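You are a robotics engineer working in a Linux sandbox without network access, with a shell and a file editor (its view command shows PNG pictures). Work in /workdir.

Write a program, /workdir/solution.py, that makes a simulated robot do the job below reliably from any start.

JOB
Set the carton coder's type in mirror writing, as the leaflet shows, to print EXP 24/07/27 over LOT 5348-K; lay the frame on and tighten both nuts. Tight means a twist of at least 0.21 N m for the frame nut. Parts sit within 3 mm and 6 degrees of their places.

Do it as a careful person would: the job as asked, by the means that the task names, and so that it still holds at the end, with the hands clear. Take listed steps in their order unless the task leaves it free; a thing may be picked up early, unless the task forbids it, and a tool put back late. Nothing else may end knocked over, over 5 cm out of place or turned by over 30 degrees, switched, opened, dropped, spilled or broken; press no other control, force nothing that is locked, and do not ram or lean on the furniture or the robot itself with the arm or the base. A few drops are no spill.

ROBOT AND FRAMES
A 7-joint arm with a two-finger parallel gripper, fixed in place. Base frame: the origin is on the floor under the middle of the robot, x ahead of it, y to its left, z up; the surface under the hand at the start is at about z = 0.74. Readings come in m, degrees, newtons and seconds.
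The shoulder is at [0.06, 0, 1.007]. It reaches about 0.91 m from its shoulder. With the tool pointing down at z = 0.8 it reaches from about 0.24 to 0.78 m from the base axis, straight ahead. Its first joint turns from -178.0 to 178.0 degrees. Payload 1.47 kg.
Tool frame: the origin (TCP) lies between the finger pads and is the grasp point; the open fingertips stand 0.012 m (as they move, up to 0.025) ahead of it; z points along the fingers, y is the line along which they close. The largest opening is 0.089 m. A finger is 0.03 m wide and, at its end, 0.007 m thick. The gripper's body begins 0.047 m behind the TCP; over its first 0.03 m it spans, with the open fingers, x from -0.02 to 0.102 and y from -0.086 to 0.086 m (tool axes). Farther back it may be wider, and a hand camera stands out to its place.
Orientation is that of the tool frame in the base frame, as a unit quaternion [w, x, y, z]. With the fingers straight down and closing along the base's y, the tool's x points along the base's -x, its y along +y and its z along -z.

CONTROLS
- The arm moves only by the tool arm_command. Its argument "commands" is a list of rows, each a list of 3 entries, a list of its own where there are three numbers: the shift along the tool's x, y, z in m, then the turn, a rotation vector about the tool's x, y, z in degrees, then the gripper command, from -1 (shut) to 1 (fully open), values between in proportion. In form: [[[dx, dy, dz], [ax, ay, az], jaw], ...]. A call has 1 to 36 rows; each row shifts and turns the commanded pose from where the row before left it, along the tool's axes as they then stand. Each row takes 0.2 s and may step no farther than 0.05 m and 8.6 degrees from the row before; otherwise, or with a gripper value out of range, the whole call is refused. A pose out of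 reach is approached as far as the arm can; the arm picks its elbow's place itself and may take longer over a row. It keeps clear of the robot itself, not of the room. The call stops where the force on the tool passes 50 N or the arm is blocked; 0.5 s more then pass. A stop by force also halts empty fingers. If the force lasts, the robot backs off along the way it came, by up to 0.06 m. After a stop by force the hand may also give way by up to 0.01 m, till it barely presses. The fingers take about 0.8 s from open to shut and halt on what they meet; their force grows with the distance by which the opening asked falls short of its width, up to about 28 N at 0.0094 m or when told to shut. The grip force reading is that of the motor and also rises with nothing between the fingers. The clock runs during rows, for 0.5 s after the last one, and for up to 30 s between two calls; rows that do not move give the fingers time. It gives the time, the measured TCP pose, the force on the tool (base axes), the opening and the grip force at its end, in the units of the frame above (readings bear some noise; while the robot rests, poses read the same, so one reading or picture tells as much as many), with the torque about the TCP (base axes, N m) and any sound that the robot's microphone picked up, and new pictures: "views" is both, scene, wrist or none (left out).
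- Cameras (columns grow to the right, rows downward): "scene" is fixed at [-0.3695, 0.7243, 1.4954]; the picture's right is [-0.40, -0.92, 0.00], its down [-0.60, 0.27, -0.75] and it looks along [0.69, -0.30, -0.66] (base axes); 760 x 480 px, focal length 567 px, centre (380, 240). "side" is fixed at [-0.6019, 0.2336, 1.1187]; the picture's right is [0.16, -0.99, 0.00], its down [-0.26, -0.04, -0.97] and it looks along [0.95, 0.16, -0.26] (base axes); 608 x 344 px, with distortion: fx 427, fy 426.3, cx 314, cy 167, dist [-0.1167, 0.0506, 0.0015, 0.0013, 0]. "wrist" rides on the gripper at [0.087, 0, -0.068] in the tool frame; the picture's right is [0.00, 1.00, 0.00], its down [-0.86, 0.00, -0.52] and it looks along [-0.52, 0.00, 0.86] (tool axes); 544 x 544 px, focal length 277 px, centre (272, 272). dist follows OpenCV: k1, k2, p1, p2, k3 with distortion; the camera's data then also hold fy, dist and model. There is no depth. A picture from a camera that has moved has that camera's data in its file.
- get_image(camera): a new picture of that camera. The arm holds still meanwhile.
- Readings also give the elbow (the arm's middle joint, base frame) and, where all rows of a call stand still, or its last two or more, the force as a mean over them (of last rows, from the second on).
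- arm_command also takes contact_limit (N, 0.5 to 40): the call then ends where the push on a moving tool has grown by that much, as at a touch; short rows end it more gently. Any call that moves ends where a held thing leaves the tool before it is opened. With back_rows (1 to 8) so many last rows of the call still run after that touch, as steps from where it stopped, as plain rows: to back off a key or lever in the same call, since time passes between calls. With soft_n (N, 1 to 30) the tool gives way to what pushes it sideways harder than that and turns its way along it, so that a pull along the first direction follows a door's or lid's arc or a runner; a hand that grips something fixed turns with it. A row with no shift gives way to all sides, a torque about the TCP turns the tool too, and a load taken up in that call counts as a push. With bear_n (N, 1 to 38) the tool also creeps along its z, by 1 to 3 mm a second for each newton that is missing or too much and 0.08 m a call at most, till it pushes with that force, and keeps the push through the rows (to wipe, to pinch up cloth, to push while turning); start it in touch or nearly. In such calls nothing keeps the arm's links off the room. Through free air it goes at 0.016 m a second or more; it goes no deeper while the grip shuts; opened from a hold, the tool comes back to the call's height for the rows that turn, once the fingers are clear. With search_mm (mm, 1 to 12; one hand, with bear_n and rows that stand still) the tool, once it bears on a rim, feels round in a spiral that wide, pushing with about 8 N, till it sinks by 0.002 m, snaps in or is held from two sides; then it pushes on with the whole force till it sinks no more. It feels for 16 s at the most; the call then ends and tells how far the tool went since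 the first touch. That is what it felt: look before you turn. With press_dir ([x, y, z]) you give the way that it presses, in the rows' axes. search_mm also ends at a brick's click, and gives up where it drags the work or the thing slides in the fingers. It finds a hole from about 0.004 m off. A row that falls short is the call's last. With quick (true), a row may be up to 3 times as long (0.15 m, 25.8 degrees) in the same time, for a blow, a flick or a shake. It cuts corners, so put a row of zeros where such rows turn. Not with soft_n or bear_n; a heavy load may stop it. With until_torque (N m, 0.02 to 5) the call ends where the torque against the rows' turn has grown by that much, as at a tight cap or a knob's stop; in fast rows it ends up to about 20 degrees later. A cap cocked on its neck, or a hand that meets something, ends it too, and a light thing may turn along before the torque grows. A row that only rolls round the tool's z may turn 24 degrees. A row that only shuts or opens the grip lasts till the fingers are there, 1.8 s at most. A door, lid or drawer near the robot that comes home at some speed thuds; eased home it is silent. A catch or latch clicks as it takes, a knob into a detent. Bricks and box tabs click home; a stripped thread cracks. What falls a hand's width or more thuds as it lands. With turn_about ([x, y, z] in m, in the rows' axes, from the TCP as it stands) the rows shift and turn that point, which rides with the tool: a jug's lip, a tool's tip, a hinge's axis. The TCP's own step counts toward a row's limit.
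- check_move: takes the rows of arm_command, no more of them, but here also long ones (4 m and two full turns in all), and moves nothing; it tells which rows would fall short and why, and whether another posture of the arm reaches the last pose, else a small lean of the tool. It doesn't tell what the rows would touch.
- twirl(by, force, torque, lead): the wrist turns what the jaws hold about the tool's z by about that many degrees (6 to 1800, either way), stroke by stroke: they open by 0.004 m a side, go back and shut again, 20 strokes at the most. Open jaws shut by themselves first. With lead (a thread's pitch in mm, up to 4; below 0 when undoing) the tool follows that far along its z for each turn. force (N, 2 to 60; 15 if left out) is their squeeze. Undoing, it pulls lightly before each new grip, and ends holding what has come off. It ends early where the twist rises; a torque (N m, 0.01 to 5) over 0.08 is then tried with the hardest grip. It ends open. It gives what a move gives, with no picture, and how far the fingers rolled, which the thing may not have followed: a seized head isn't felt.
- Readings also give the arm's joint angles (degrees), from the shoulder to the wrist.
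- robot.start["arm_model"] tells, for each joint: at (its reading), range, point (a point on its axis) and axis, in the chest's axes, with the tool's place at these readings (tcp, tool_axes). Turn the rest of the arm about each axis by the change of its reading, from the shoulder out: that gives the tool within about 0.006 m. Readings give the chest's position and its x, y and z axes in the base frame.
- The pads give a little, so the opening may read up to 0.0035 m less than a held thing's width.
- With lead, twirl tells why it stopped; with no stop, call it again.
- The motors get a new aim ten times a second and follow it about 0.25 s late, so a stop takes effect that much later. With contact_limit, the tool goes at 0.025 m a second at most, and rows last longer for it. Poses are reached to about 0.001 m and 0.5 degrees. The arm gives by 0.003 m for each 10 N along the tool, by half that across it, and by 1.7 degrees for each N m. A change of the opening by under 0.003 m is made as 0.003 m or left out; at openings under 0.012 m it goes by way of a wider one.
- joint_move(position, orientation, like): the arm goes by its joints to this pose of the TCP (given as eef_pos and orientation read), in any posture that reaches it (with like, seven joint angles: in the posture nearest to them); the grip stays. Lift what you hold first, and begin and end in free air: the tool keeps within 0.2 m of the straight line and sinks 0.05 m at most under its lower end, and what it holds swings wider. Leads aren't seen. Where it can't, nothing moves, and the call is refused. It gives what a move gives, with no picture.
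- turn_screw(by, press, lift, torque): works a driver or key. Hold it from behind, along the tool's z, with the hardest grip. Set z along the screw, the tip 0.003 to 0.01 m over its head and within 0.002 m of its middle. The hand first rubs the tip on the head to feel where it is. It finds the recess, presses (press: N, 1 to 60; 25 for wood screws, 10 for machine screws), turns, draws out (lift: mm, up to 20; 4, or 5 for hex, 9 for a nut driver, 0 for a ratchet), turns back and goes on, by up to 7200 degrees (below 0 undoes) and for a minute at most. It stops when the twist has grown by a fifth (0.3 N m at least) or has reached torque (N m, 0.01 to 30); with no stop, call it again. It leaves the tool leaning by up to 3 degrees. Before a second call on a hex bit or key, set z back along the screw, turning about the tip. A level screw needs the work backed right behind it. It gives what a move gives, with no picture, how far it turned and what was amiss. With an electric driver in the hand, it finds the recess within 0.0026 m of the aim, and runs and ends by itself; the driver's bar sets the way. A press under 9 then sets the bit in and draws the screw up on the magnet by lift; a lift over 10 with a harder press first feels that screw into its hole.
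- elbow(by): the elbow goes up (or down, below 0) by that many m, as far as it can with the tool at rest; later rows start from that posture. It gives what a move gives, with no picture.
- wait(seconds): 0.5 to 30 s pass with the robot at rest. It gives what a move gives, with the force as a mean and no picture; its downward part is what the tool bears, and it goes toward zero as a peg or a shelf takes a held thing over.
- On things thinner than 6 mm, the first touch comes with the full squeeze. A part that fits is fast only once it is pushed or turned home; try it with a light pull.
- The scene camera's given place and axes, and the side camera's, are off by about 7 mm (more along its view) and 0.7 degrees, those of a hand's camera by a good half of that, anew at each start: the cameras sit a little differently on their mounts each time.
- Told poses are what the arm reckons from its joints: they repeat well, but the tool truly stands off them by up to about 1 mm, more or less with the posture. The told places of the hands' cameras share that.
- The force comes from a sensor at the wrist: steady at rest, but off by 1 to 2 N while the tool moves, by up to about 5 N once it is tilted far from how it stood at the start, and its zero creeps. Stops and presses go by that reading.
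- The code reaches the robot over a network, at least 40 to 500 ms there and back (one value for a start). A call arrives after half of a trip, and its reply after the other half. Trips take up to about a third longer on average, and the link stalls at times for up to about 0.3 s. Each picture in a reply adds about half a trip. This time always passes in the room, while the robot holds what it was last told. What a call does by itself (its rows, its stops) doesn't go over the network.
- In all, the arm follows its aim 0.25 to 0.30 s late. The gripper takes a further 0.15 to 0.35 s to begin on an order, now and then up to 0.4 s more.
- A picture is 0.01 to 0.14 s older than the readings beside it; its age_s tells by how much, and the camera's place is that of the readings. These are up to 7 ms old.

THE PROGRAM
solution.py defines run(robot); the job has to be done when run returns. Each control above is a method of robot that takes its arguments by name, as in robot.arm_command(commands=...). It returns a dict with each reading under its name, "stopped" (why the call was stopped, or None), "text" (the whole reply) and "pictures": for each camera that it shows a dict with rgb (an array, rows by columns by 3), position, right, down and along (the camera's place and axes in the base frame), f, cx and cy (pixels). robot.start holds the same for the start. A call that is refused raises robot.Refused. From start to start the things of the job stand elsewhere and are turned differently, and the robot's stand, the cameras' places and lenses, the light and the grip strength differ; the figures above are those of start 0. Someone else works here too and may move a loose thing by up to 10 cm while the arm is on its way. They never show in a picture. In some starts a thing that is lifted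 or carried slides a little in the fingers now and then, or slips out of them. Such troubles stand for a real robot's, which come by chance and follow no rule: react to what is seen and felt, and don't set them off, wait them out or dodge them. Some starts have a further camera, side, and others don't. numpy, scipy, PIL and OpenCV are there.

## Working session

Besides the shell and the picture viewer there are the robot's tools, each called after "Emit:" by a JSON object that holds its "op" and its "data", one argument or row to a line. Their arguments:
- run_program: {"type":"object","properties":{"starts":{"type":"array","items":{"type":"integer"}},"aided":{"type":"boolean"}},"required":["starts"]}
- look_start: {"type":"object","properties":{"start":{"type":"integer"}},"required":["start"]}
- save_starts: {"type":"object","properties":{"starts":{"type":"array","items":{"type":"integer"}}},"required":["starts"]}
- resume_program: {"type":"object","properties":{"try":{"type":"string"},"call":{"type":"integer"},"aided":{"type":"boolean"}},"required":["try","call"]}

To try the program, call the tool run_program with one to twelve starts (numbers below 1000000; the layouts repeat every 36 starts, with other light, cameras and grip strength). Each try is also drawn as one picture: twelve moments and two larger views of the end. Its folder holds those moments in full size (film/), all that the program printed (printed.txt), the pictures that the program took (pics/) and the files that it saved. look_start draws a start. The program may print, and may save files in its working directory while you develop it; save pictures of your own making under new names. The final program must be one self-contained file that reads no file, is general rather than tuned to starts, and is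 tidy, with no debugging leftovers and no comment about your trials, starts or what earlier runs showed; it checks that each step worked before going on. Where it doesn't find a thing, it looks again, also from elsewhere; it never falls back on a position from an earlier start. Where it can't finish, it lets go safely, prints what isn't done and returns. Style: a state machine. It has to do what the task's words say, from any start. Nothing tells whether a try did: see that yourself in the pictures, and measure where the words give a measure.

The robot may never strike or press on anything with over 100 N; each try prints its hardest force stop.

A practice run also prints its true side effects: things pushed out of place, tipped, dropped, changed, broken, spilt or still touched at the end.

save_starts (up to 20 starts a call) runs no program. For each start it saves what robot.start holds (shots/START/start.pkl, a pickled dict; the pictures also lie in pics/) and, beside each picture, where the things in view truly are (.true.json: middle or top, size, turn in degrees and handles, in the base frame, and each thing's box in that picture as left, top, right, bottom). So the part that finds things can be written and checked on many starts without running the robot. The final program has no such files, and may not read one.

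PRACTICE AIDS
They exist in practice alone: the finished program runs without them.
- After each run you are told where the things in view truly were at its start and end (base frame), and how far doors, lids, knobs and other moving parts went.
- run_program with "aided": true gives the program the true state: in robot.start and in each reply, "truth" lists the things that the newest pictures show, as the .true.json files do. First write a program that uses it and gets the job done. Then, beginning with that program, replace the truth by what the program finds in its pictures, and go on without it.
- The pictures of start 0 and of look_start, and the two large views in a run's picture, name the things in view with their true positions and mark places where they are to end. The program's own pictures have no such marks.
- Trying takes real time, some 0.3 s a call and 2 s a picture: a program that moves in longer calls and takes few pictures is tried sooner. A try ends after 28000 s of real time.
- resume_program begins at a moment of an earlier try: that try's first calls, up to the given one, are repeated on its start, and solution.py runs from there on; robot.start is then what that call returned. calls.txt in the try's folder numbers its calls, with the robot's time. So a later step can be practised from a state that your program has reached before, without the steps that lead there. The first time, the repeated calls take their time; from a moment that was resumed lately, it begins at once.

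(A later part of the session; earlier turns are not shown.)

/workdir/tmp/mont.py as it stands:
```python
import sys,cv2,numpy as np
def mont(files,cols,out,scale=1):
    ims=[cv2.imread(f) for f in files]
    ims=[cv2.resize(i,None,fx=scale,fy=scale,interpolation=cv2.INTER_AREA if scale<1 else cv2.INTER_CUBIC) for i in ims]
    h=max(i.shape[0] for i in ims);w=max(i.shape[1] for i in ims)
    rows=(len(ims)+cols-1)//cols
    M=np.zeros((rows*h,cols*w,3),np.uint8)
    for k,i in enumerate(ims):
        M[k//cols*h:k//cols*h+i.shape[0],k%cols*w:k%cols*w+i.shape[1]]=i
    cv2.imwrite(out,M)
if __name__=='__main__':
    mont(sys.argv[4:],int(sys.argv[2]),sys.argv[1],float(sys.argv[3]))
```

View /workdir/tmp/m1.png

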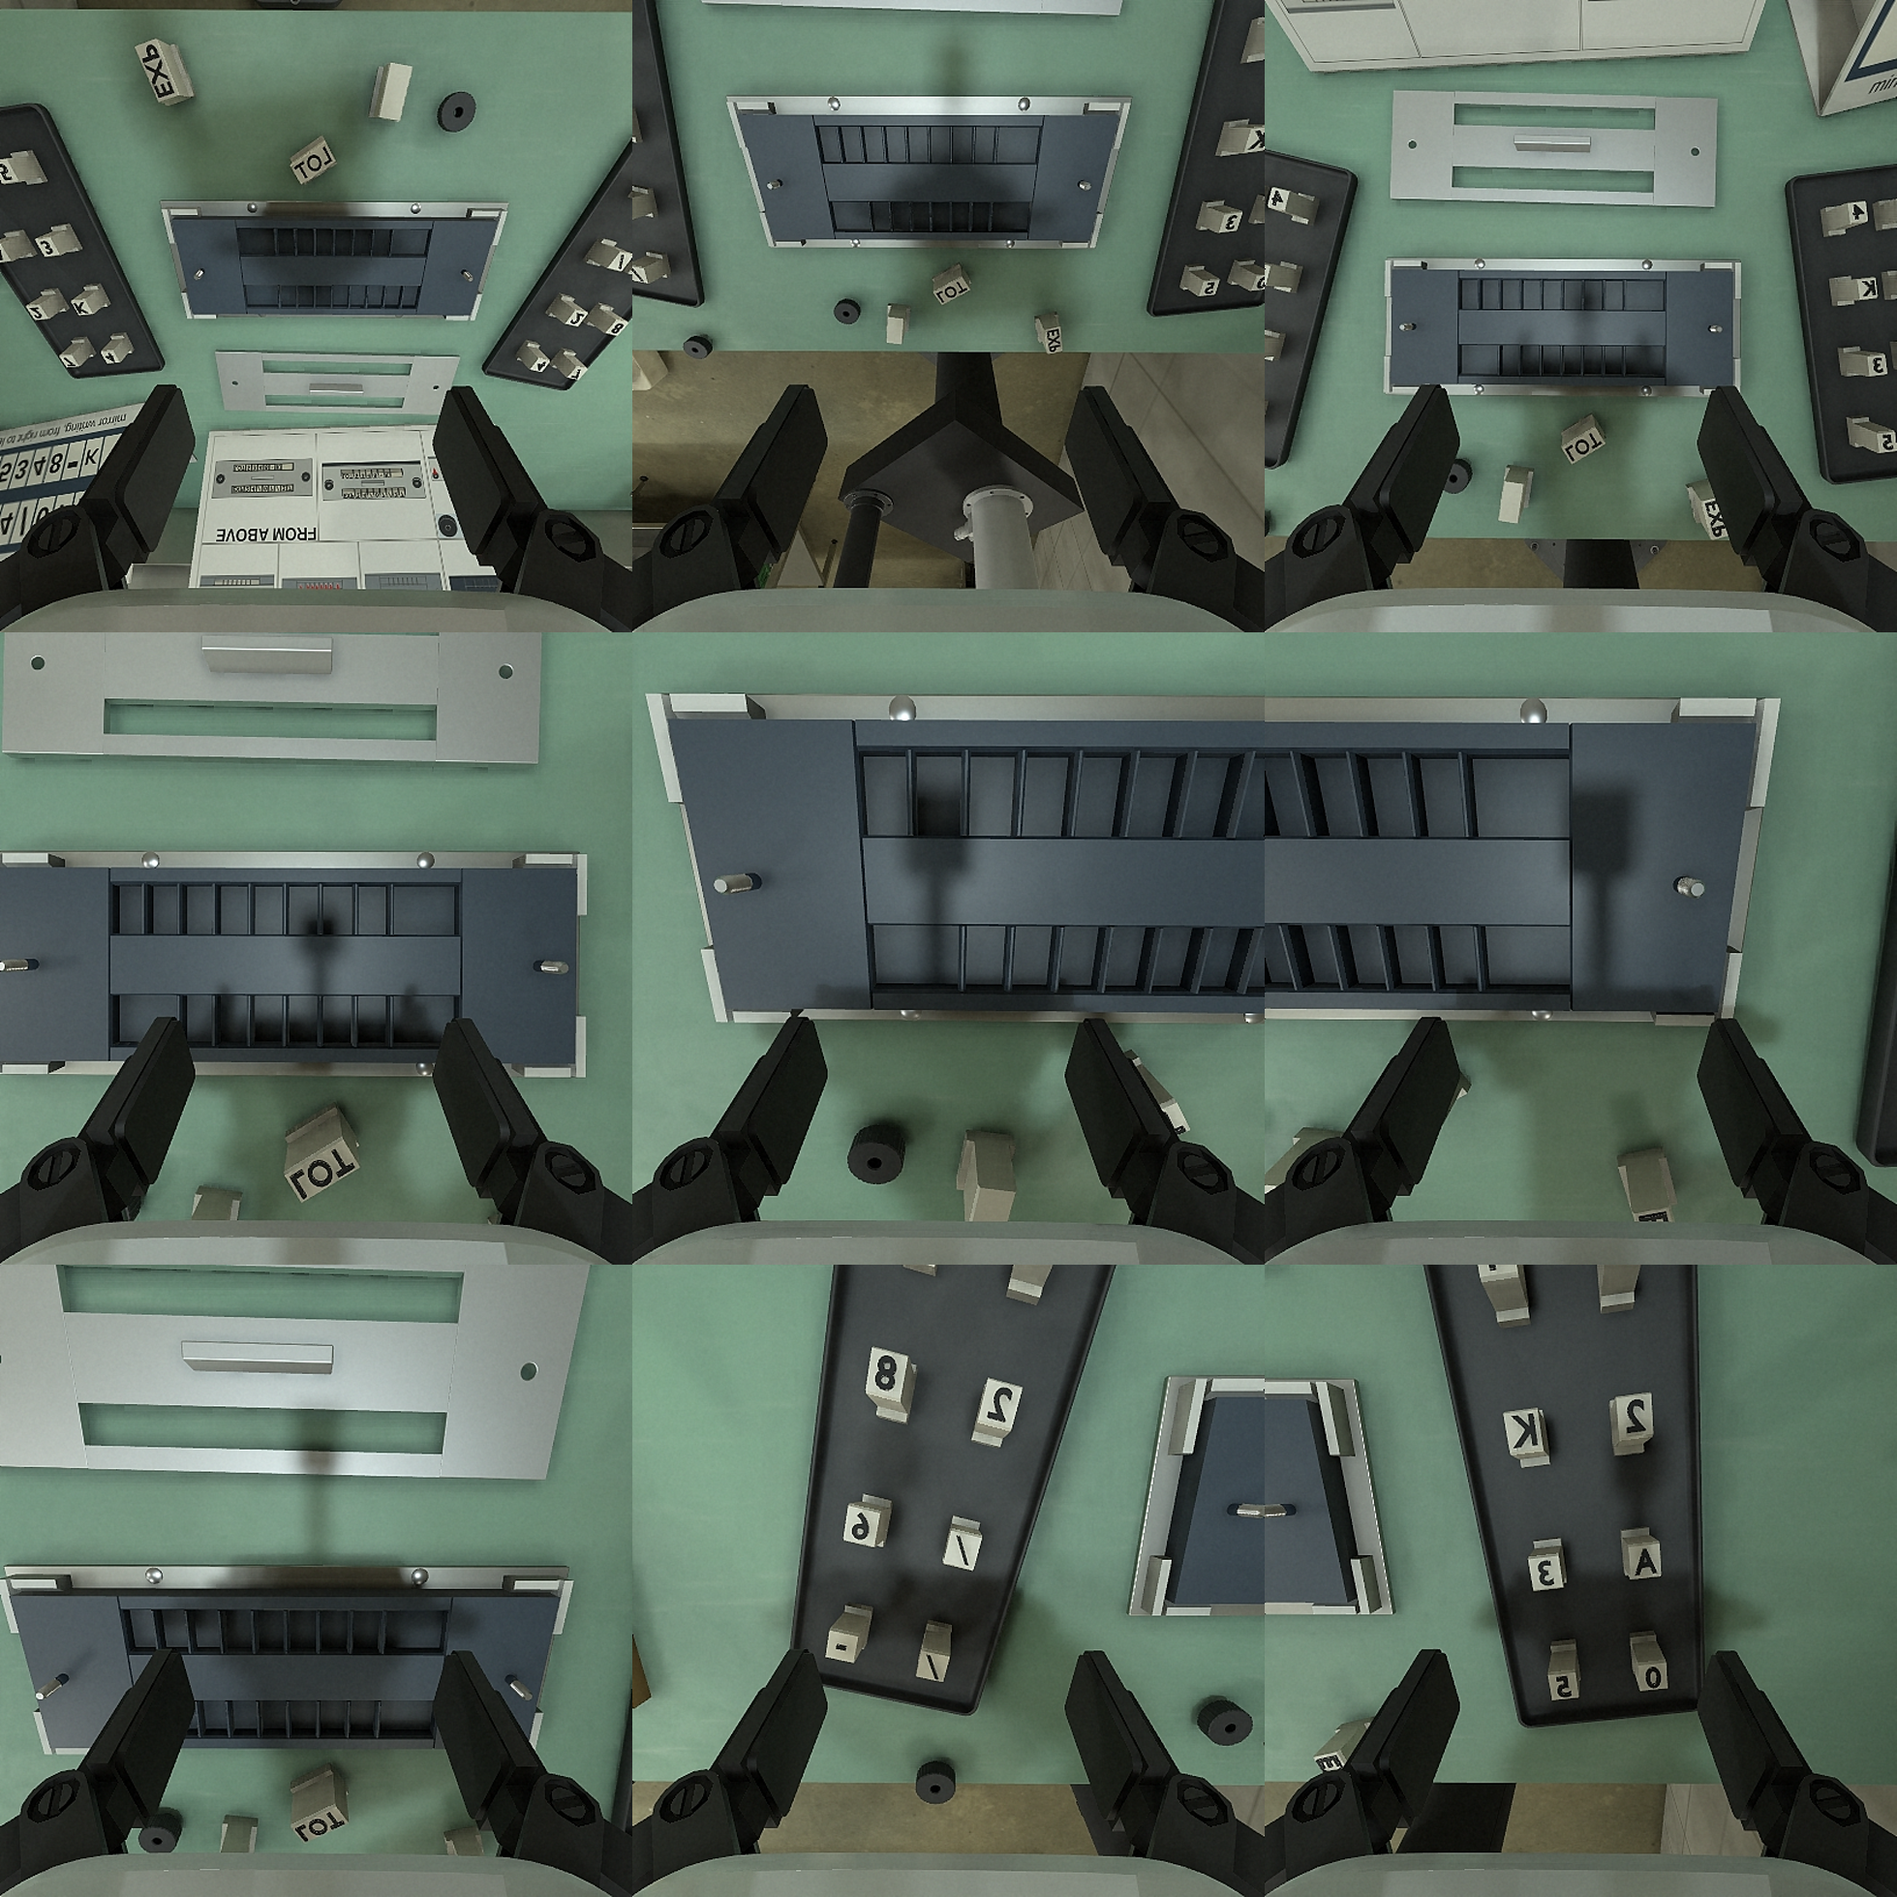

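View /workdir/runs/004_start0/film.png

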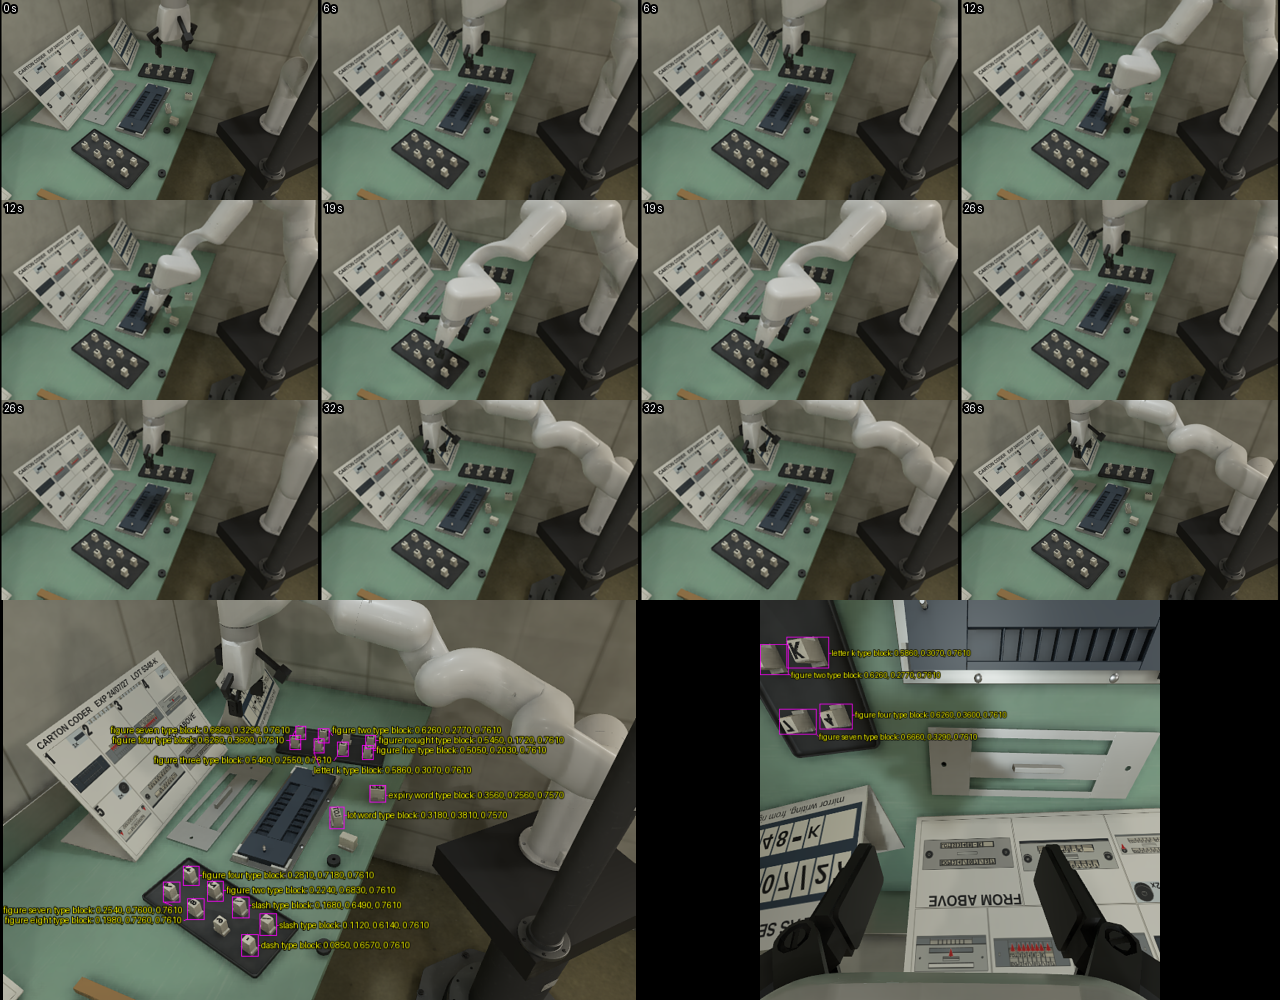

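```bash
cd /workdir; cat > tmp/rect.py <<'E'
import cv2,numpy as np
def rect(f,pts,w,h):
    im=cv2.imread(f)
    H=cv2.getPerspectiveTransform(np.float32(pts),np.float32([[0,0],[w,0],[w,h],[0,h]]))
    return cv2.warpPerspective(im,H,(w,h),flags=cv2.INTER_CUBIC)
E
python3 tmp/mont.py tmp/m1.png 2 1.7 $(ls runs/004_start0/pics/*wrist.png | tail -4)
python3 - <<'E'
import cv2
im=cv2.imread('/workdir/shots/2/pics/000_scene.png')[30:280,100:480]
cv2.imwrite('/workdir/tmp/m2.png',cv2.resize(im,None,fx=4.5,fy=4.5,interpolation=cv2.INTER_CUBIC))
E
```

```text
(no output)
```

View /workdir/tmp/m2.png

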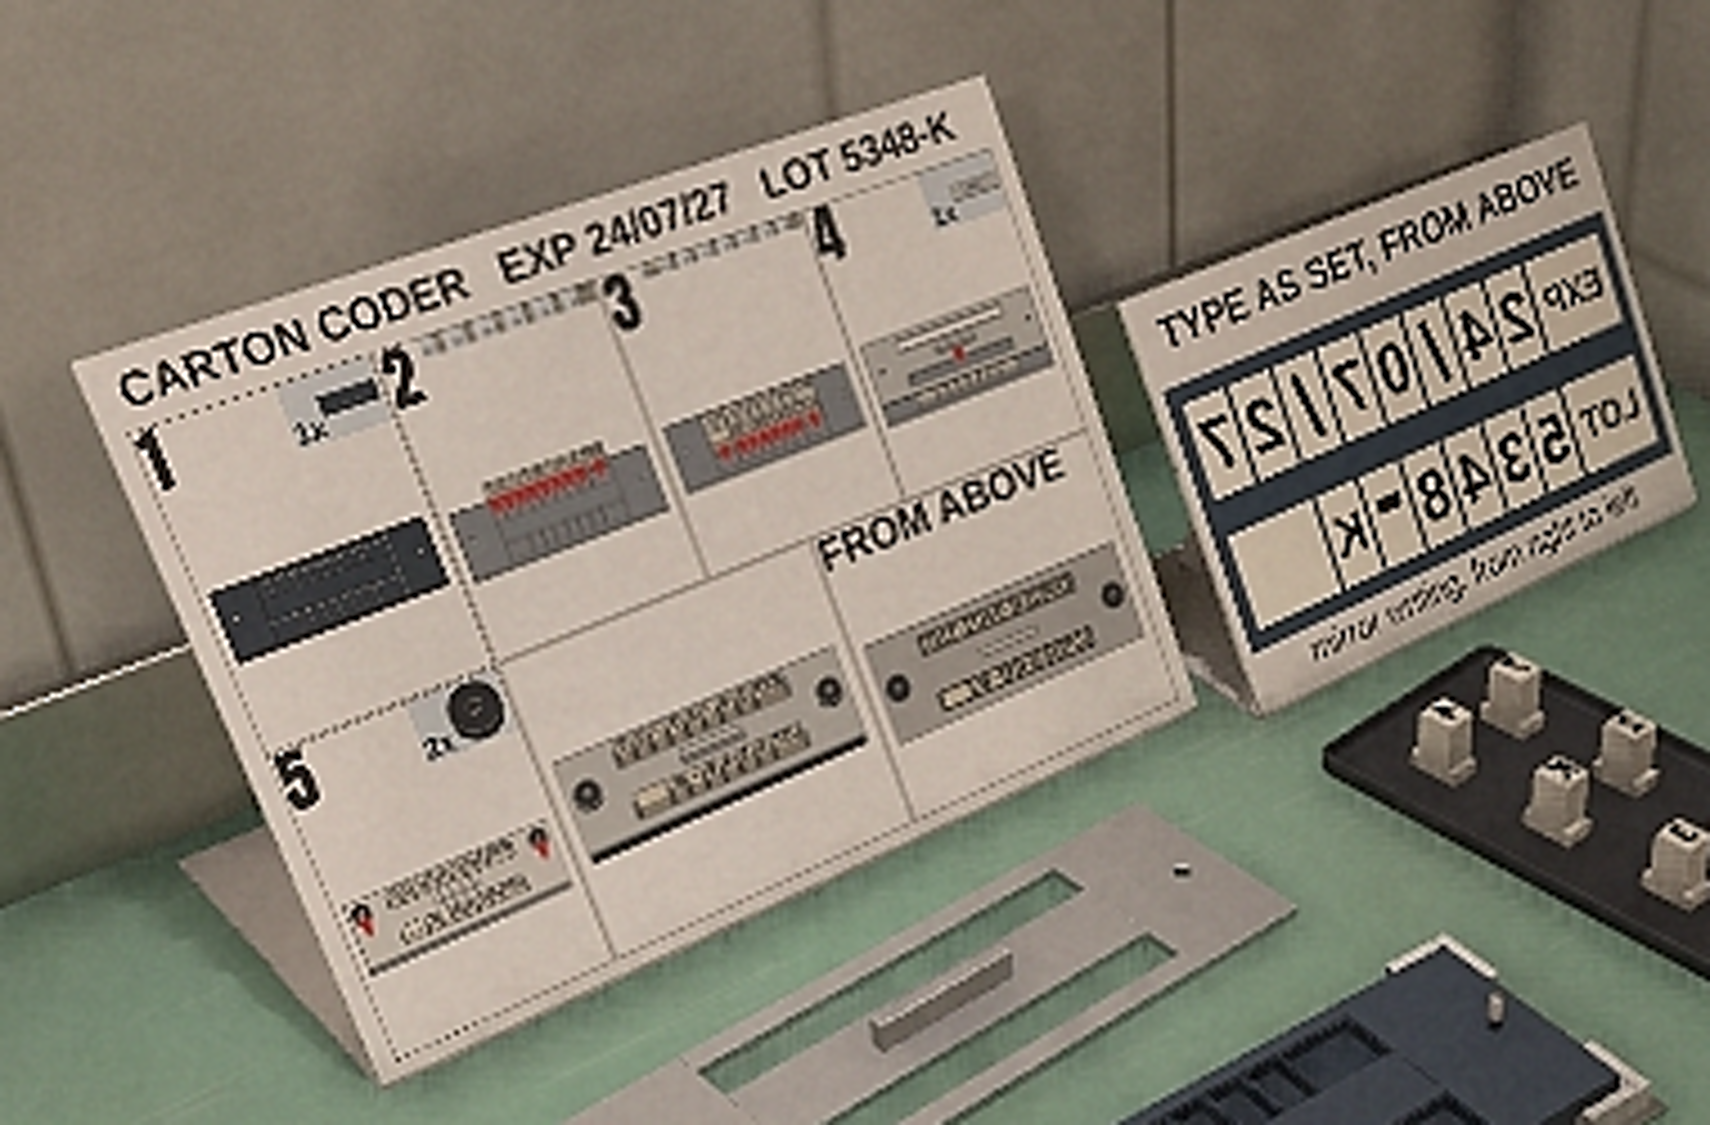

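```bash
cd /workdir; cat > tmp/ortho.py <<'E'
import pickle,numpy as np,cv2
def proj(p,X):
    d=np.asarray(X)-p['position']; z=d@p['along']
    return np.stack([p['cx']+p['f']*(d@p['right'])/z,p['cy']+p['f']*(d@p['down'])/z],-1)
def bp(p,u,v,z):
    r=p['along']+(u-p['cx'])/p['f']*p['right']+(v-p['cy'])/p['f']*p['down']
    return (p['position']+r*(z-p['position'][2])/r[2])
def ortho(p,O,U,V,ur,vr,res):
    us=np.arange(ur[0],ur[1],res); vs=np.arange(vr[1],vr[0],-res)
    X=np.asarray(O)+us[None,:,None]*np.asarray(U)+vs[:,None,None]*np.asarray(V)
    m=proj(p,X).astype(np.float32)-0.5
    return cv2.remap(p['rgb'],m[...,0],m[...,1],cv2.INTER_CUBIC)
def load(f): return pickle.load(open(f,'rb'))
def save(f,im): cv2.imwrite(f,im[...,::-1] if im.ndim==3 else im)
E
python3 - <<'E'
import sys; sys.path.insert(0,'/workdir/tmp')
from ortho import *
ims=[]
for n in ['a9','a12']:
    d=load(f'/workdir/runs/004_start0/{n}.pkl'); im=d['pic']['rgb'][::-1,::-1][30:330]
    ims.append(cv2.resize(im,None,fx=3,fy=3,interpolation=cv2.INTER_CUBIC))
save('/workdir/tmp/m1.png',np.vstack(ims))
E
```

```text
(no output)
```

View /workdir/tmp/m1.png

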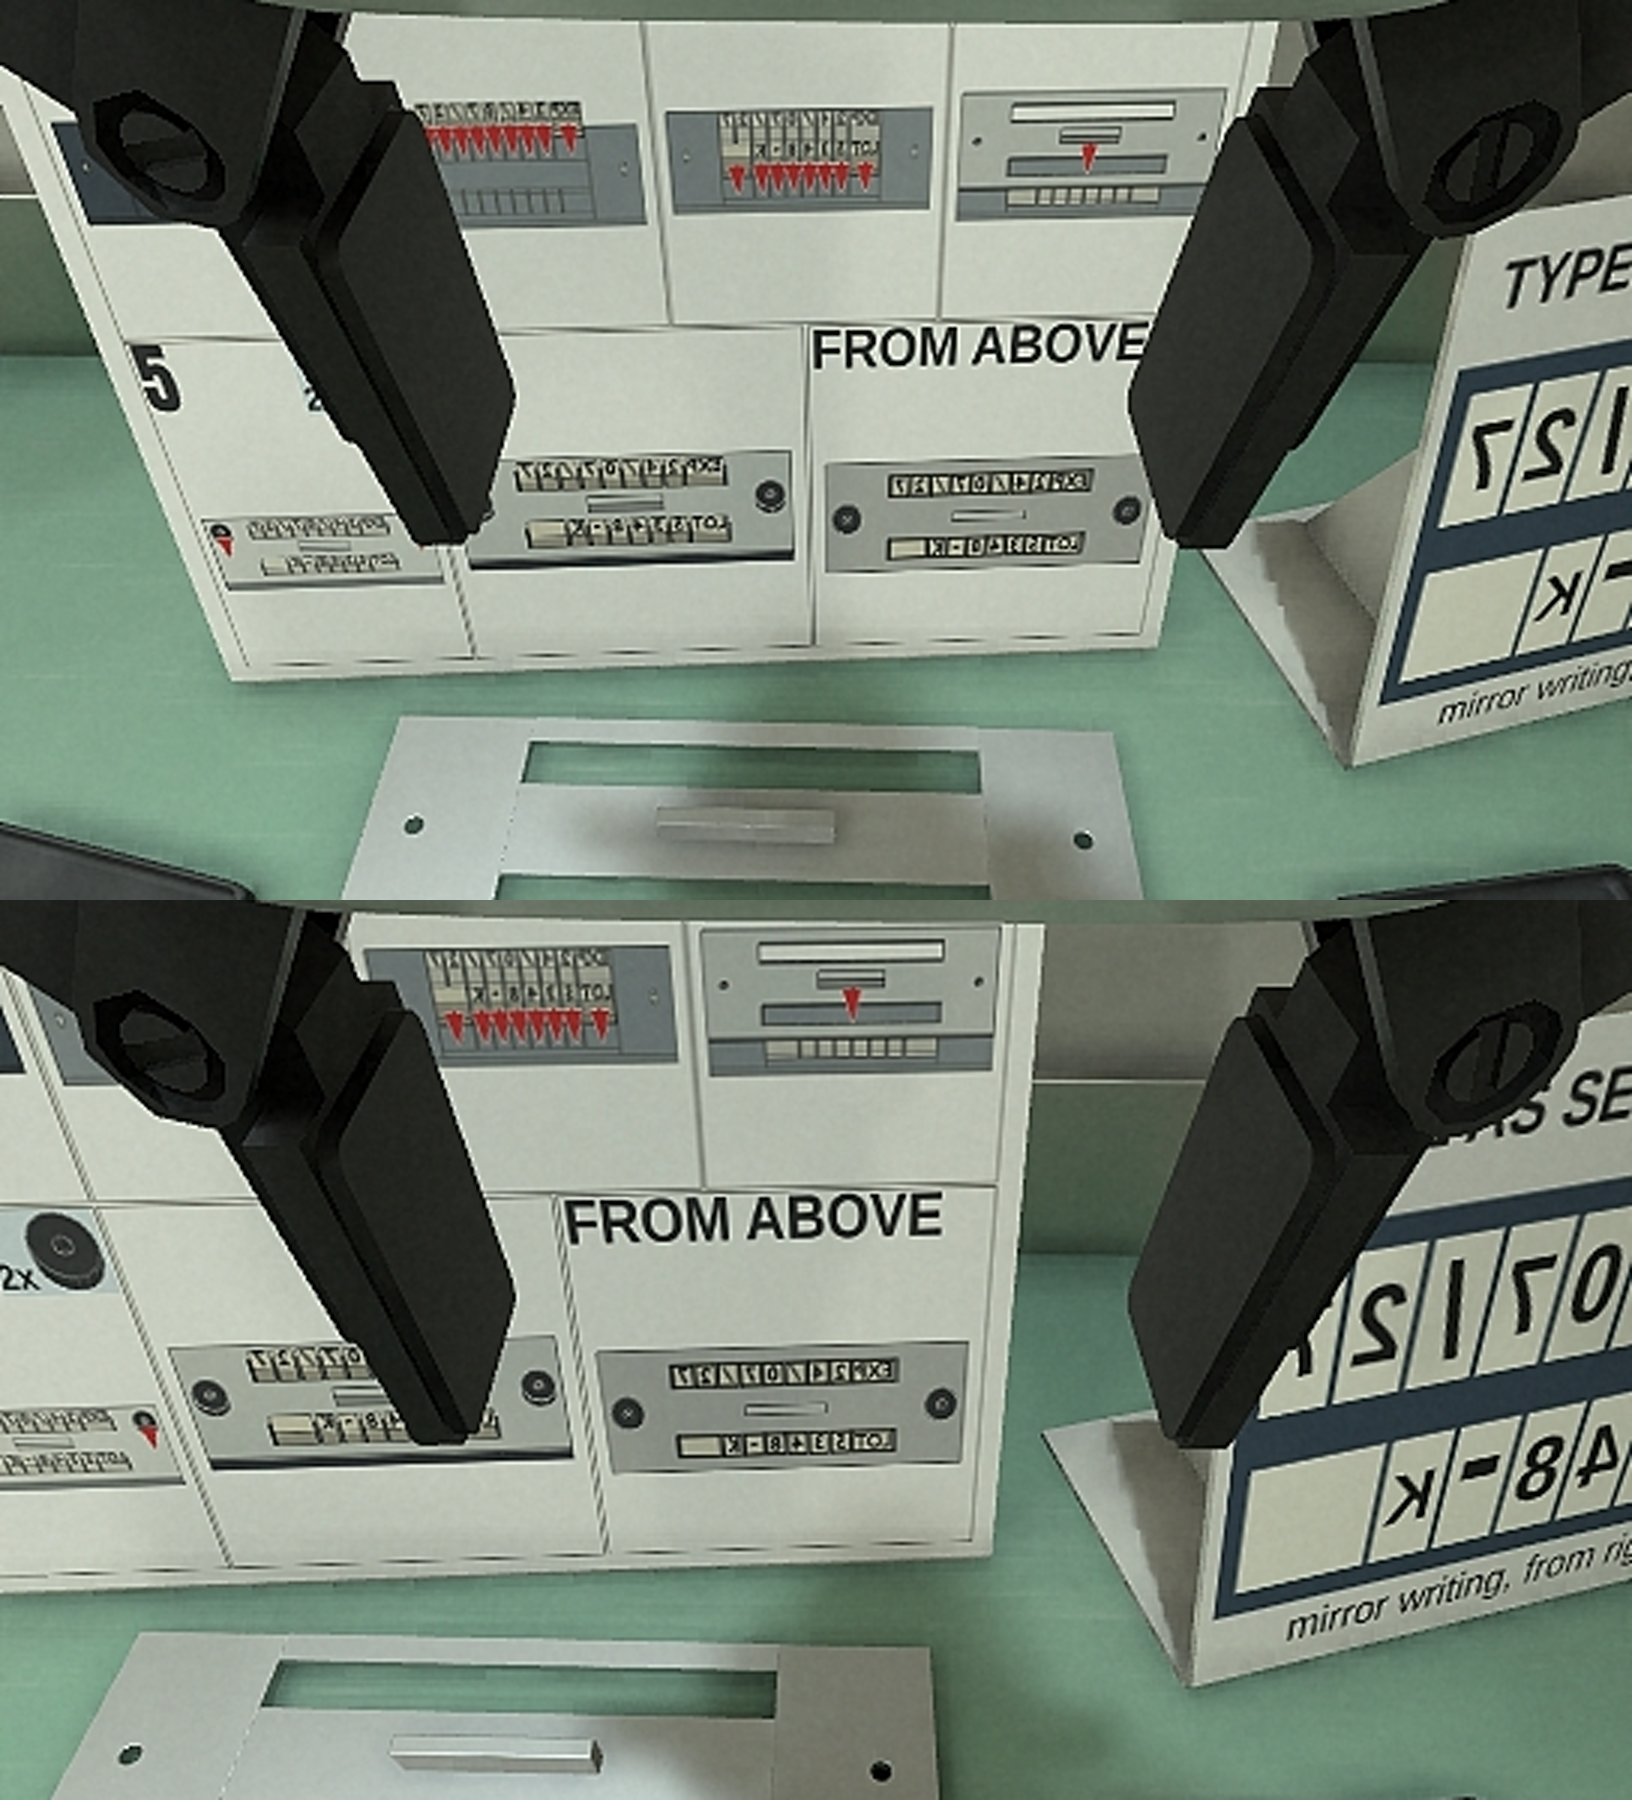

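```bash
cd /workdir
cat > tmp/ba.py <<'E'
import sys,glob,pickle,numpy as np,cv2
sys.path.insert(0,'/workdir/tmp')
from ortho import *
from scipy.optimize import least_squares
from scipy.spatial.transform import Rotation as Rot
def corrected(pic,x):
    B=np.c_[pic['right'],pic['down'],pic['along']]
    u,_,vt=np.linalg.svd(B); B=u@vt
    q=dict(pic); q['position']=pic['position']+B@x[:3]
    B=B@Rot.from_rotvec(x[3:6]).as_matrix()
    q['right'],q['down'],q['along']=B.T
    if len(x)>6: q['f']=pic['f']*(1+x[6])
    return q
def rays(p,uv):
    r=p['along']+((uv[:,:1]-p['cx'])/p['f'])*p['right']+((uv[:,1:]-p['cy'])/p['f'])*p['down']
    return r/np.linalg.norm(r,axis=1,keepdims=True)
if __name__=='__main__':
    D=[load(f) for f in sorted(glob.glob(sys.argv[1]+'/*.pkl'))]
    P=[d['pic'] for d in D]
    for d in D[:3]:
        p=d['pic']; print(d['R'].T@(p['position']-d['p']), d['R'].T@p['along'], d['R'].T@p['right'])
    sift=cv2.SIFT_create(contrastThreshold=0.015)
    F=[]
    for p in P:
        O=np.array([0,0,0.762]); c=bp(p,272,200,.762)
        res=0.0005
        ur=(c[0]-.3,c[0]+.3); vr=(c[1]-.3,c[1]+.3)
        im=ortho(p,O,[1,0,0],[0,1,0],ur,vr,res)
        k,de=sift.detectAndCompute(cv2.cvtColor(im,cv2.COLOR_RGB2GRAY),None)
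        xy=np.array([[ur[0]+(a.pt[0]-.25)*res,vr[1]-(a.pt[1]-.25)*res,.762] for a in k])
        uv=proj(p,xy); ok=(uv>5).all(1)&(uv[:,0]<539)&(uv[:,1]<325)
        F.append((xy[ok],uv[ok],de[ok]))
    M=[]
    bf=cv2.BFMatcher()
    for i in range(len(P)):
        for j in range(i):
            if np.linalg.norm(P[i]['position']-P[j]['position'])<0.03: continue
            m=[a for a,b in bf.knnMatch(F[i][2],F[j][2],k=2) if a.distance<0.75*b.distance and np.linalg.norm(F[i][0][a.queryIdx]-F[j][0][a.trainIdx])<0.02]
            if len(m)>3: M.append((i,j,F[i][1][[a.queryIdx for a in m]],F[j][1][[a.trainIdx for a in m]]))
    print(sum(len(m[2]) for m in M))
    def res(x):
        Q=[corrected(p,x) for p in P]; out=[]
        for i,j,a,b in M:
            ra,rb=rays(Q[i],a),rays(Q[j],b); n=np.cross(ra,rb); n/=np.linalg.norm(n,axis=1,keepdims=True)
            out.append(n@(Q[i]['position']-Q[j]['position'])*1e3)
        return np.concatenate(out)
    for n in (6,7):
        r=least_squares(res,np.zeros(n),loss='cauchy',f_scale=0.4,x_scale=1e-3)
        print(r.x[:3]*1e3,np.degrees(r.x[3:6]),r.x[6:],np.median(abs(r.fun)),np.median(abs(res(np.zeros(6)))))
        if n==6: np.save('/workdir/tmp/x0.npy',r.x)
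E
python3 tmp/ba.py runs/004_start0
```

```text
[ 0.08607839 -0.00034891 -0.06787554] [-0.51802005 -0.00104202  0.85534322] [1.46220194e-04 1.00000046e+00 1.16278130e-03]
[ 0.08708025 -0.00030805 -0.06782813] [-5.16711158e-01  3.04082993e-04  8.56153804e-01] [ 2.12763839e-04  9.99991350e-01 -1.19070794e-04]
[ 0.08630367  0.00044561 -0.06781768] [-5.16433436e-01  3.95800638e-04  8.56337077e-01] [-4.13986945e-04  1.00006222e+00 -7.24203100e-04]
974
[ 0.97714941 -2.11089129 -2.35715312] [ 0.14925127 -0.219768   -0.26076323] [] 0.2718302677515749 1.7261677738602108
[ 0.96451286 -2.02705187 -2.16154089] [ 0.1595698  -0.21739099 -0.26319555] [-0.00112853] 0.27845853944632976 1.7261677738602108
```

```bash
cd /workdir; python3 - <<'E'
import sys; sys.path.insert(0,'/workdir/tmp')
from ortho import *
from ba import corrected
from lib0 import *
for k in range(13):
    d=load(f'runs/004_start0/a{k}.pkl'); p=d['pic']
    if k==0: print(d['o'])
    print(k,np.round(d['R'].T@(p['position']-d['p'])*1e3,2), np.round(d['R'].T@p['along'],4), np.round(d['R'].T@p['right'],4),p['age_s'])
x=np.load('tmp/x0.npy')
C=np.array([0.393,0.461,0]); U=np.array([.7071,-.7071,0]); V=np.array([.7071,.7071,0])
def tri(obs):
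    A=np.zeros((3,3));b=np.zeros(3)
    for n,u,v in obs:
        p=corrected(load(f'runs/004_start0/{n}.pkl')['pic'],x)
        r=p['along']+(u-p['cx'])/p['f']*p['right']+(v-p['cy'])/p['f']*p['down']; r/=np.linalg.norm(r)
        M=np.eye(3)-np.outer(r,r); A+=M; b+=M@p['position']
    return np.linalg.solve(A,b)
# find top height of holder by photo-consistency
ims={n:corrected(load(f'runs/004_start0/{n}.pkl')['pic'],x) for n in ['a3','a4','a5','a6']}
for z in np.arange(0.755,0.768,0.001):
    G=[]
    for n in ['a4','a5']:
        g=ortho(ims[n],C+[0,0,z],U,V,(-.03,.03),(-.02,.02),0.0002).astype(np.float32).mean(2)
        g=g-cv2.GaussianBlur(g,(0,0),5); G.append(g)
    print(round(z,4),np.corrcoef(G[0].ravel(),G[1].ravel())[0,1].round(3))
E
```

```text
{'stopped': None, 'text': 'taken', 'taken': '', 'truth': [{'name': 'expiry word type block', 'centre': [0.356, 0.256, 0.757], 'size': [0.034, 0.026, 0.033], 'yaw': 60.0, 'tilt': 0, 'foot_top_z': [0.74, 0.773]}, {'name': 'figure two type block', 'centre': [0.626, 0.277, 0.761], 'size': [0.015, 0.026, 0.033], 'yaw': -38.0, 'tilt': 0, 'foot_top_z': [0.744, 0.777]}, {'name': 'figure four type block', 'centre': [0.626, 0.36, 0.761], 'size': [0.015, 0.026, 0.033], 'yaw': -38.0, 'tilt': 0, 'foot_top_z': [0.744, 0.777]}, {'name': 'slash type block', 'centre': [0.168, 0.649, 0.761], 'size': [0.015, 0.026, 0.033], 'yaw': -59.0, 'tilt': 0, 'foot_top_z': [0.744, 0.777]}, {'name': 'figure nought type block', 'centre': [0.545, 0.172, 0.761], 'size': [0.015, 0.026, 0.033], 'yaw': -38.0, 'tilt': 0, 'foot_top_z': [0.744, 0.777]}, {'name': 'figure seven type block', 'centre': [0.254, 0.76, 0.761], 'size': [0.015, 0.026, 0.033], 'yaw': -59.0, 'tilt': 0, 'foot_top_z': [0.744, 0.777]}, {'name': 'slash type block', 'centre': [0.112, 0.614,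 0.761], 'size': [0.015, 0.026, 0.033], 'yaw': -59.0, 'tilt': 0, 'foot_top_z': [0.744, 0.777]}, {'name': 'figure two type block', 'centre': [0.224, 0.683, 0.761], 'size': [0.015, 0.026, 0.033], 'yaw': -59.0, 'tilt': 0, 'foot_top_z': [0.744, 0.777]}, {'name': 'figure seven type block', 'centre': [0.666, 0.329, 0.761], 'size': [0.015, 0.026, 0.033], 'yaw': -38.0, 'tilt': 0, 'foot_top_z': [0.744, 0.777]}, {'name': 'lot word type block', 'centre': [0.318, 0.381, 0.757], 'size': [0.034, 0.026, 0.033], 'yaw': 167.0, 'tilt': 0, 'foot_top_z': [0.74, 0.773]}, {'name': 'figure five type block', 'centre': [0.505, 0.203, 0.761], 'size': [0.015, 0.026, 0.033], 'yaw': -38.0, 'tilt': 0, 'foot_top_z': [0.744, 0.777]}, {'name': 'figure three type block', 'centre': [0.546, 0.255, 0.761], 'size': [0.015, 0.026, 0.033], 'yaw': -38.0, 'tilt': 0, 'foot_top_z': [0.744, 0.777]}, {'name': 'figure four type block', 'centre': [0.281, 0.718, 0.761], 'size': [0.015, 0.026, 0.033], 'yaw': -59.0, 'tilt': 0, 'foot_top_z': [0.744, 0.777]}, {'name': 'figure eight type block', 'centre': [0.198, 0.726, 0.761], 'size': [0.015, 0.026, 0.033], 'yaw': -59.0, 'tilt': 0, 'foot_top_z': [0.744, 0.777]}, {'name': 'dash type block', 'centre': [0.085, 0.657, 0.761], 'size': [0.015, 0.026, 0.033], 'yaw': -59.0, 'tilt': 0, 'foot_top_z': [0.744, 0.777]}, {'name': 'letter k type block', 'centre': [0.586, 0.307, 0.761], 'size': [0.015, 0.026, 0.033], 'yaw': -38.0, 'tilt': 0, 'foot_top_z': [0.744, 0.777]}]}
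0 [ 86.08  -0.35 -67.88] [-0.518  -0.001   0.8553] [1.0e-04 1.0e+00 1.2e-03] 0.037
1 [ 87.08  -0.31 -67.83] [-5.167e-01  3.000e-04  8.562e-01] [ 2.e-04  1.e+00 -1.e-04] 0.029
2 [ 87.13  -0.1  -67.62] [-0.5166 -0.0011  0.8562] [8.0e-04 1.0e+00 1.7e-03] 0.017
3 [ 86.9   -0.   -67.54] [-5.168e-01 -8.000e-04  8.561e-01] [1.0e-04 1.0e+00 1.1e-03] 0.02
4 [ 87.06  -0.09 -68.03] [-5.159e-01 -1.000e-04  8.567e-01] [0.0017 1.     0.0011] 0.03
5 [ 8.729e+01 -4.000e-02 -6.792e+01] [-5.168e-01  1.000e-04  8.560e-01] [1.4000e-03 1.0001e+00 6.0000e-04] 0.021
6 [ 86.94  -0.12 -68.03] [-5.155e-01  2.000e-04  8.569e-01] [-4.000e-04  9.999e-01 -5.000e-04] 0.042
7 [ 87.5    0.19 -67.71] [-5.163e-01  7.000e-04  8.563e-01] [ 1.2e-03  1.0e+00 -1.0e-04] 0.041
8 [ 87.14  -0.17 -68.12] [-5.150e-01 -7.000e-04  8.571e-01] [0.0013 1.     0.0017] 0.036
9 [ 85.93   0.2  -67.96] [-0.5173  0.0011  0.8559] [-1.0000e-04  1.0001e+00 -1.5000e-03] 0.036
10 [ 86.3    0.45 -67.82] [-5.164e-01  4.000e-04  8.563e-01] [-4.0000e-04  1.0001e+00 -7.0000e-04] 0.041
11 [ 85.96   0.27 -67.77] [-5.168e-01 -3.000e-04  8.560e-01] [2.e-04 1.e+00 4.e-04] 0.03
12 [ 86.03   0.5  -67.87] [-5.180e-01  5.000e-04  8.555e-01] [ 4.e-04  1.e+00 -4.e-04] 0.02
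0.755 0.399
0.756 0.358
0.757 0.352
0.758 0.284
0.759 0.374
0.76 0.447
0.761 0.307
0.762 0.325
0.763 0.323
0.764 0.143
0.765 0.322
0.766 0.294
0.767 0.297
0.768 0.247
```

```bash
cd /workdir; cat > tmp/grid.py <<'E'
import cv2,numpy as np
def grid(im,ur,vr,res,step=0.01):
    im=np.ascontiguousarray(im)
    for u in np.arange(np.ceil(ur[0]/step)*step,ur[1],step):
        x=int(round((u-ur[0])/res)); cv2.line(im,(x,0),(x,10),(255,255,0),1); cv2.line(im,(x,im.shape[0]-10),(x,im.shape[0]),(255,255,0),1); cv2.putText(im,f'{u*1e3:.0f}',(x-10,22),0,.4,(255,255,0),1)
    for v in np.arange(np.ceil(vr[0]/step)*step,vr[1],step):
        y=int(round((vr[1]-v)/res)); cv2.line(im,(0,y),(10,y),(255,255,0),1); cv2.putText(im,f'{v*1e3:.0f}',(12,y+4),0,.4,(255,255,0),1)
    return im
E
python3 - <<'E'
import sys; sys.path.insert(0,'/workdir/tmp')
from ortho import *
from grid import grid
from ba import corrected
x=np.load('tmp/x0.npy')
C=np.array([0.393,0.461,0]); U=np.array([.7071,-.7071,0]); V=np.array([.7071,.7071,0])
out=[]
for n in ['a4','a5']:
    p=corrected(load(f'runs/004_start0/{n}.pkl')['pic'],x)
    ur,vr=(-.17,.17),(-.065,.075)
    g=ortho(p,C+[0,0,.76],U,V,ur,vr,0.0002)
    g=(255*(g/255.)**.6).astype(np.uint8)
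    out.append(grid(g,ur,vr,0.0002))
save('tmp/m1.png',np.vstack(out))
E
```

```text
(no output)
```

View /workdir/tmp/m1.png

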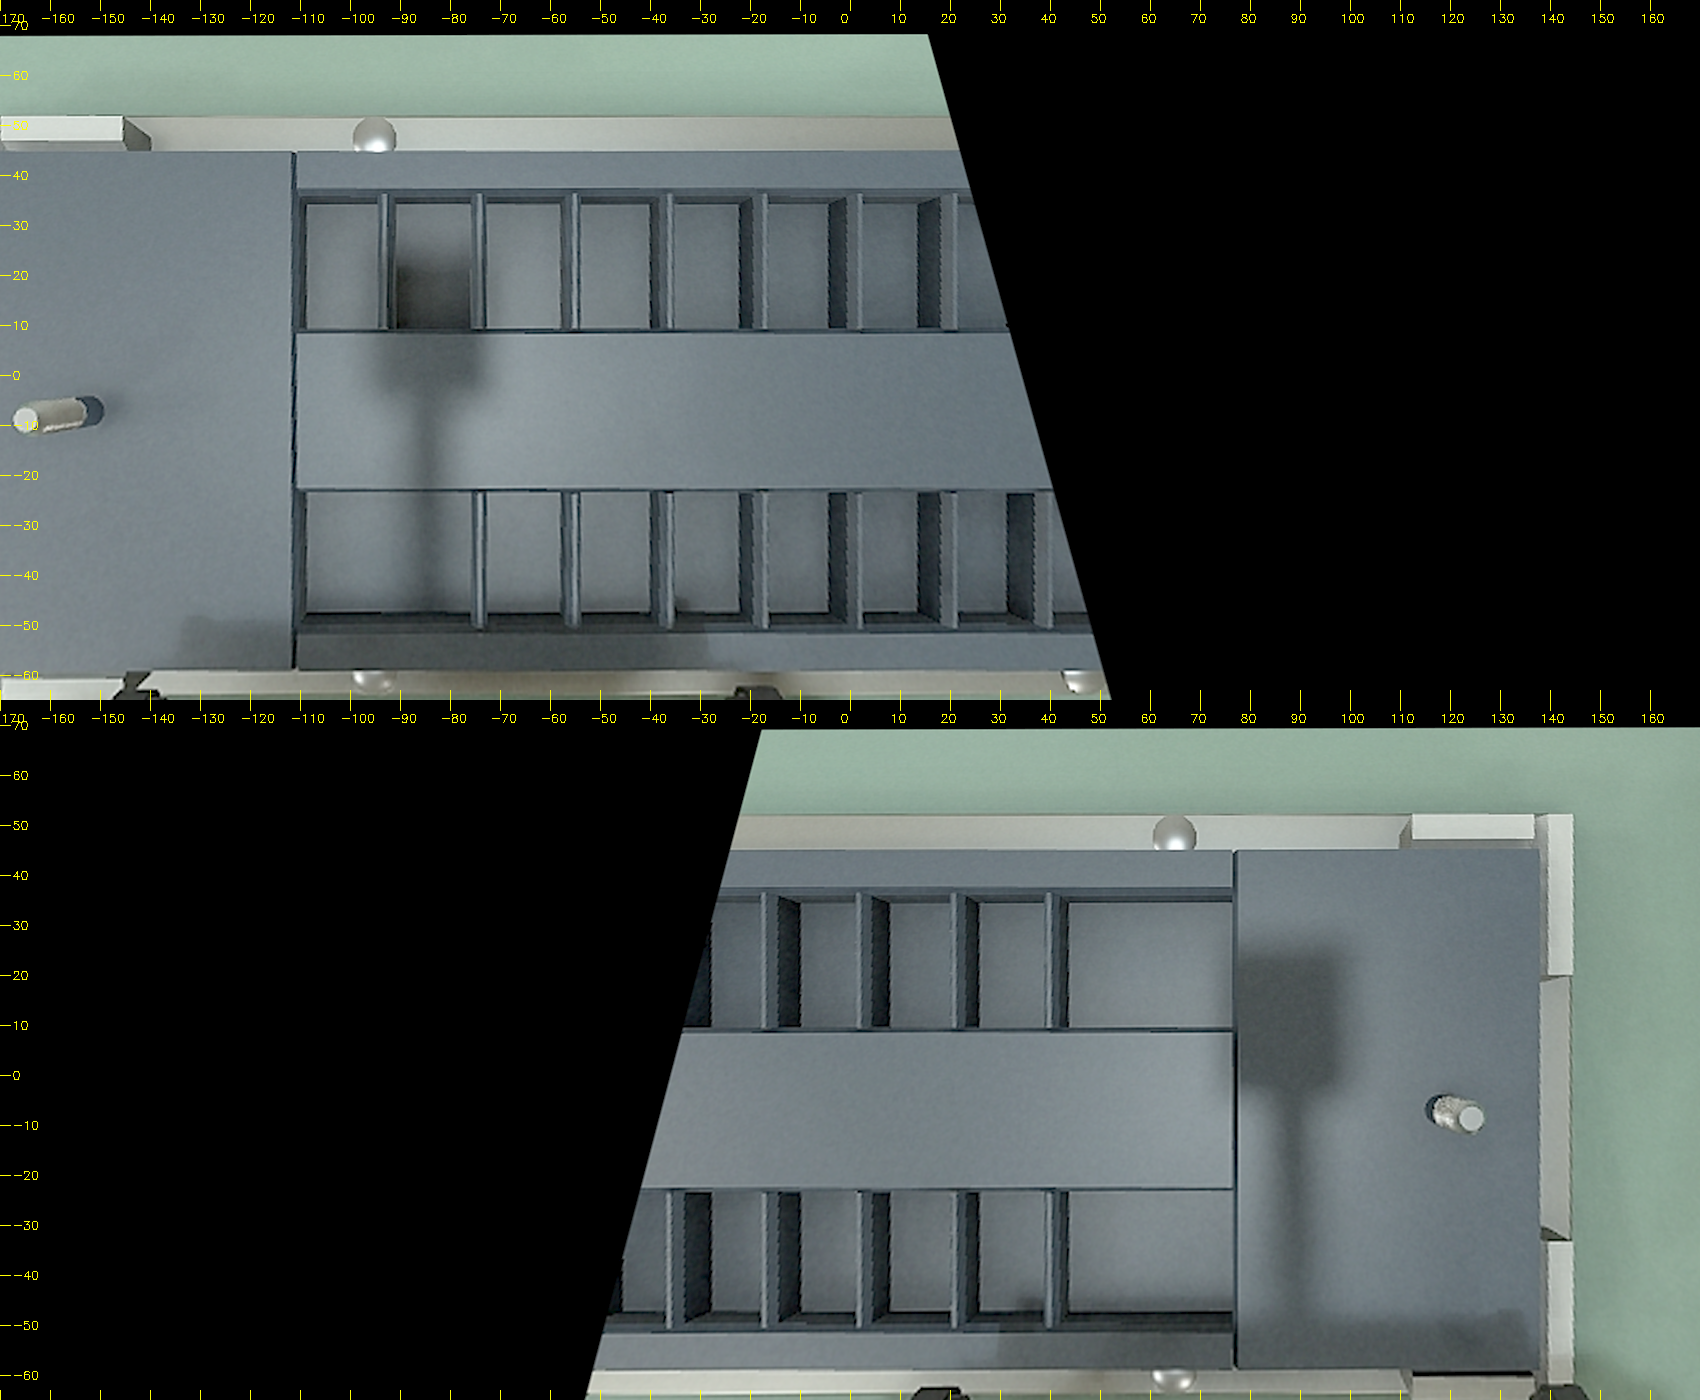

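```bash
cd /workdir
python3 - <<'E'
import sys; sys.path.insert(0,'/workdir/tmp')
from ortho import *
from grid import grid
from ba import corrected
x=np.load('tmp/x0.npy')
C=np.array([0.393,0.461,0]); U=np.array([.7071,-.7071,0]); V=np.array([.7071,.7071,0])
P=lambda n:corrected(load(f'runs/004_start0/{n}.pkl')['pic'],x)
out=[]
for n in ['a6']:
    ur,vr=(-.21,.15),(.075,.215)
    g=ortho(P(n),C+[0,0,.743],U,V,ur,vr,0.0002)
    out.append(grid(g,ur,vr,0.0002))
row=[]
for n,c,z in [('a7',[0.198,0.726],.777),('a7',[0.224,0.683],.777),('a7',[0.168,0.649],.777),('a8',[.586,.307],.777),('a3',[.318,.381],.773),('a4',[0.224,0.431],.752)]:
    ur=vr=(-.03,.03)
    g=ortho(P(n),[*c,z],U,V,ur,vr,0.0002)[:300,:300]; row.append(grid(g,ur,vr,0.0002))
out.append(np.hstack(row)[:,:out[0].shape[1]])
save('tmp/m1.png',np.vstack([o[:,:1800] for o in out]))
E
```

```text
(no output)
```

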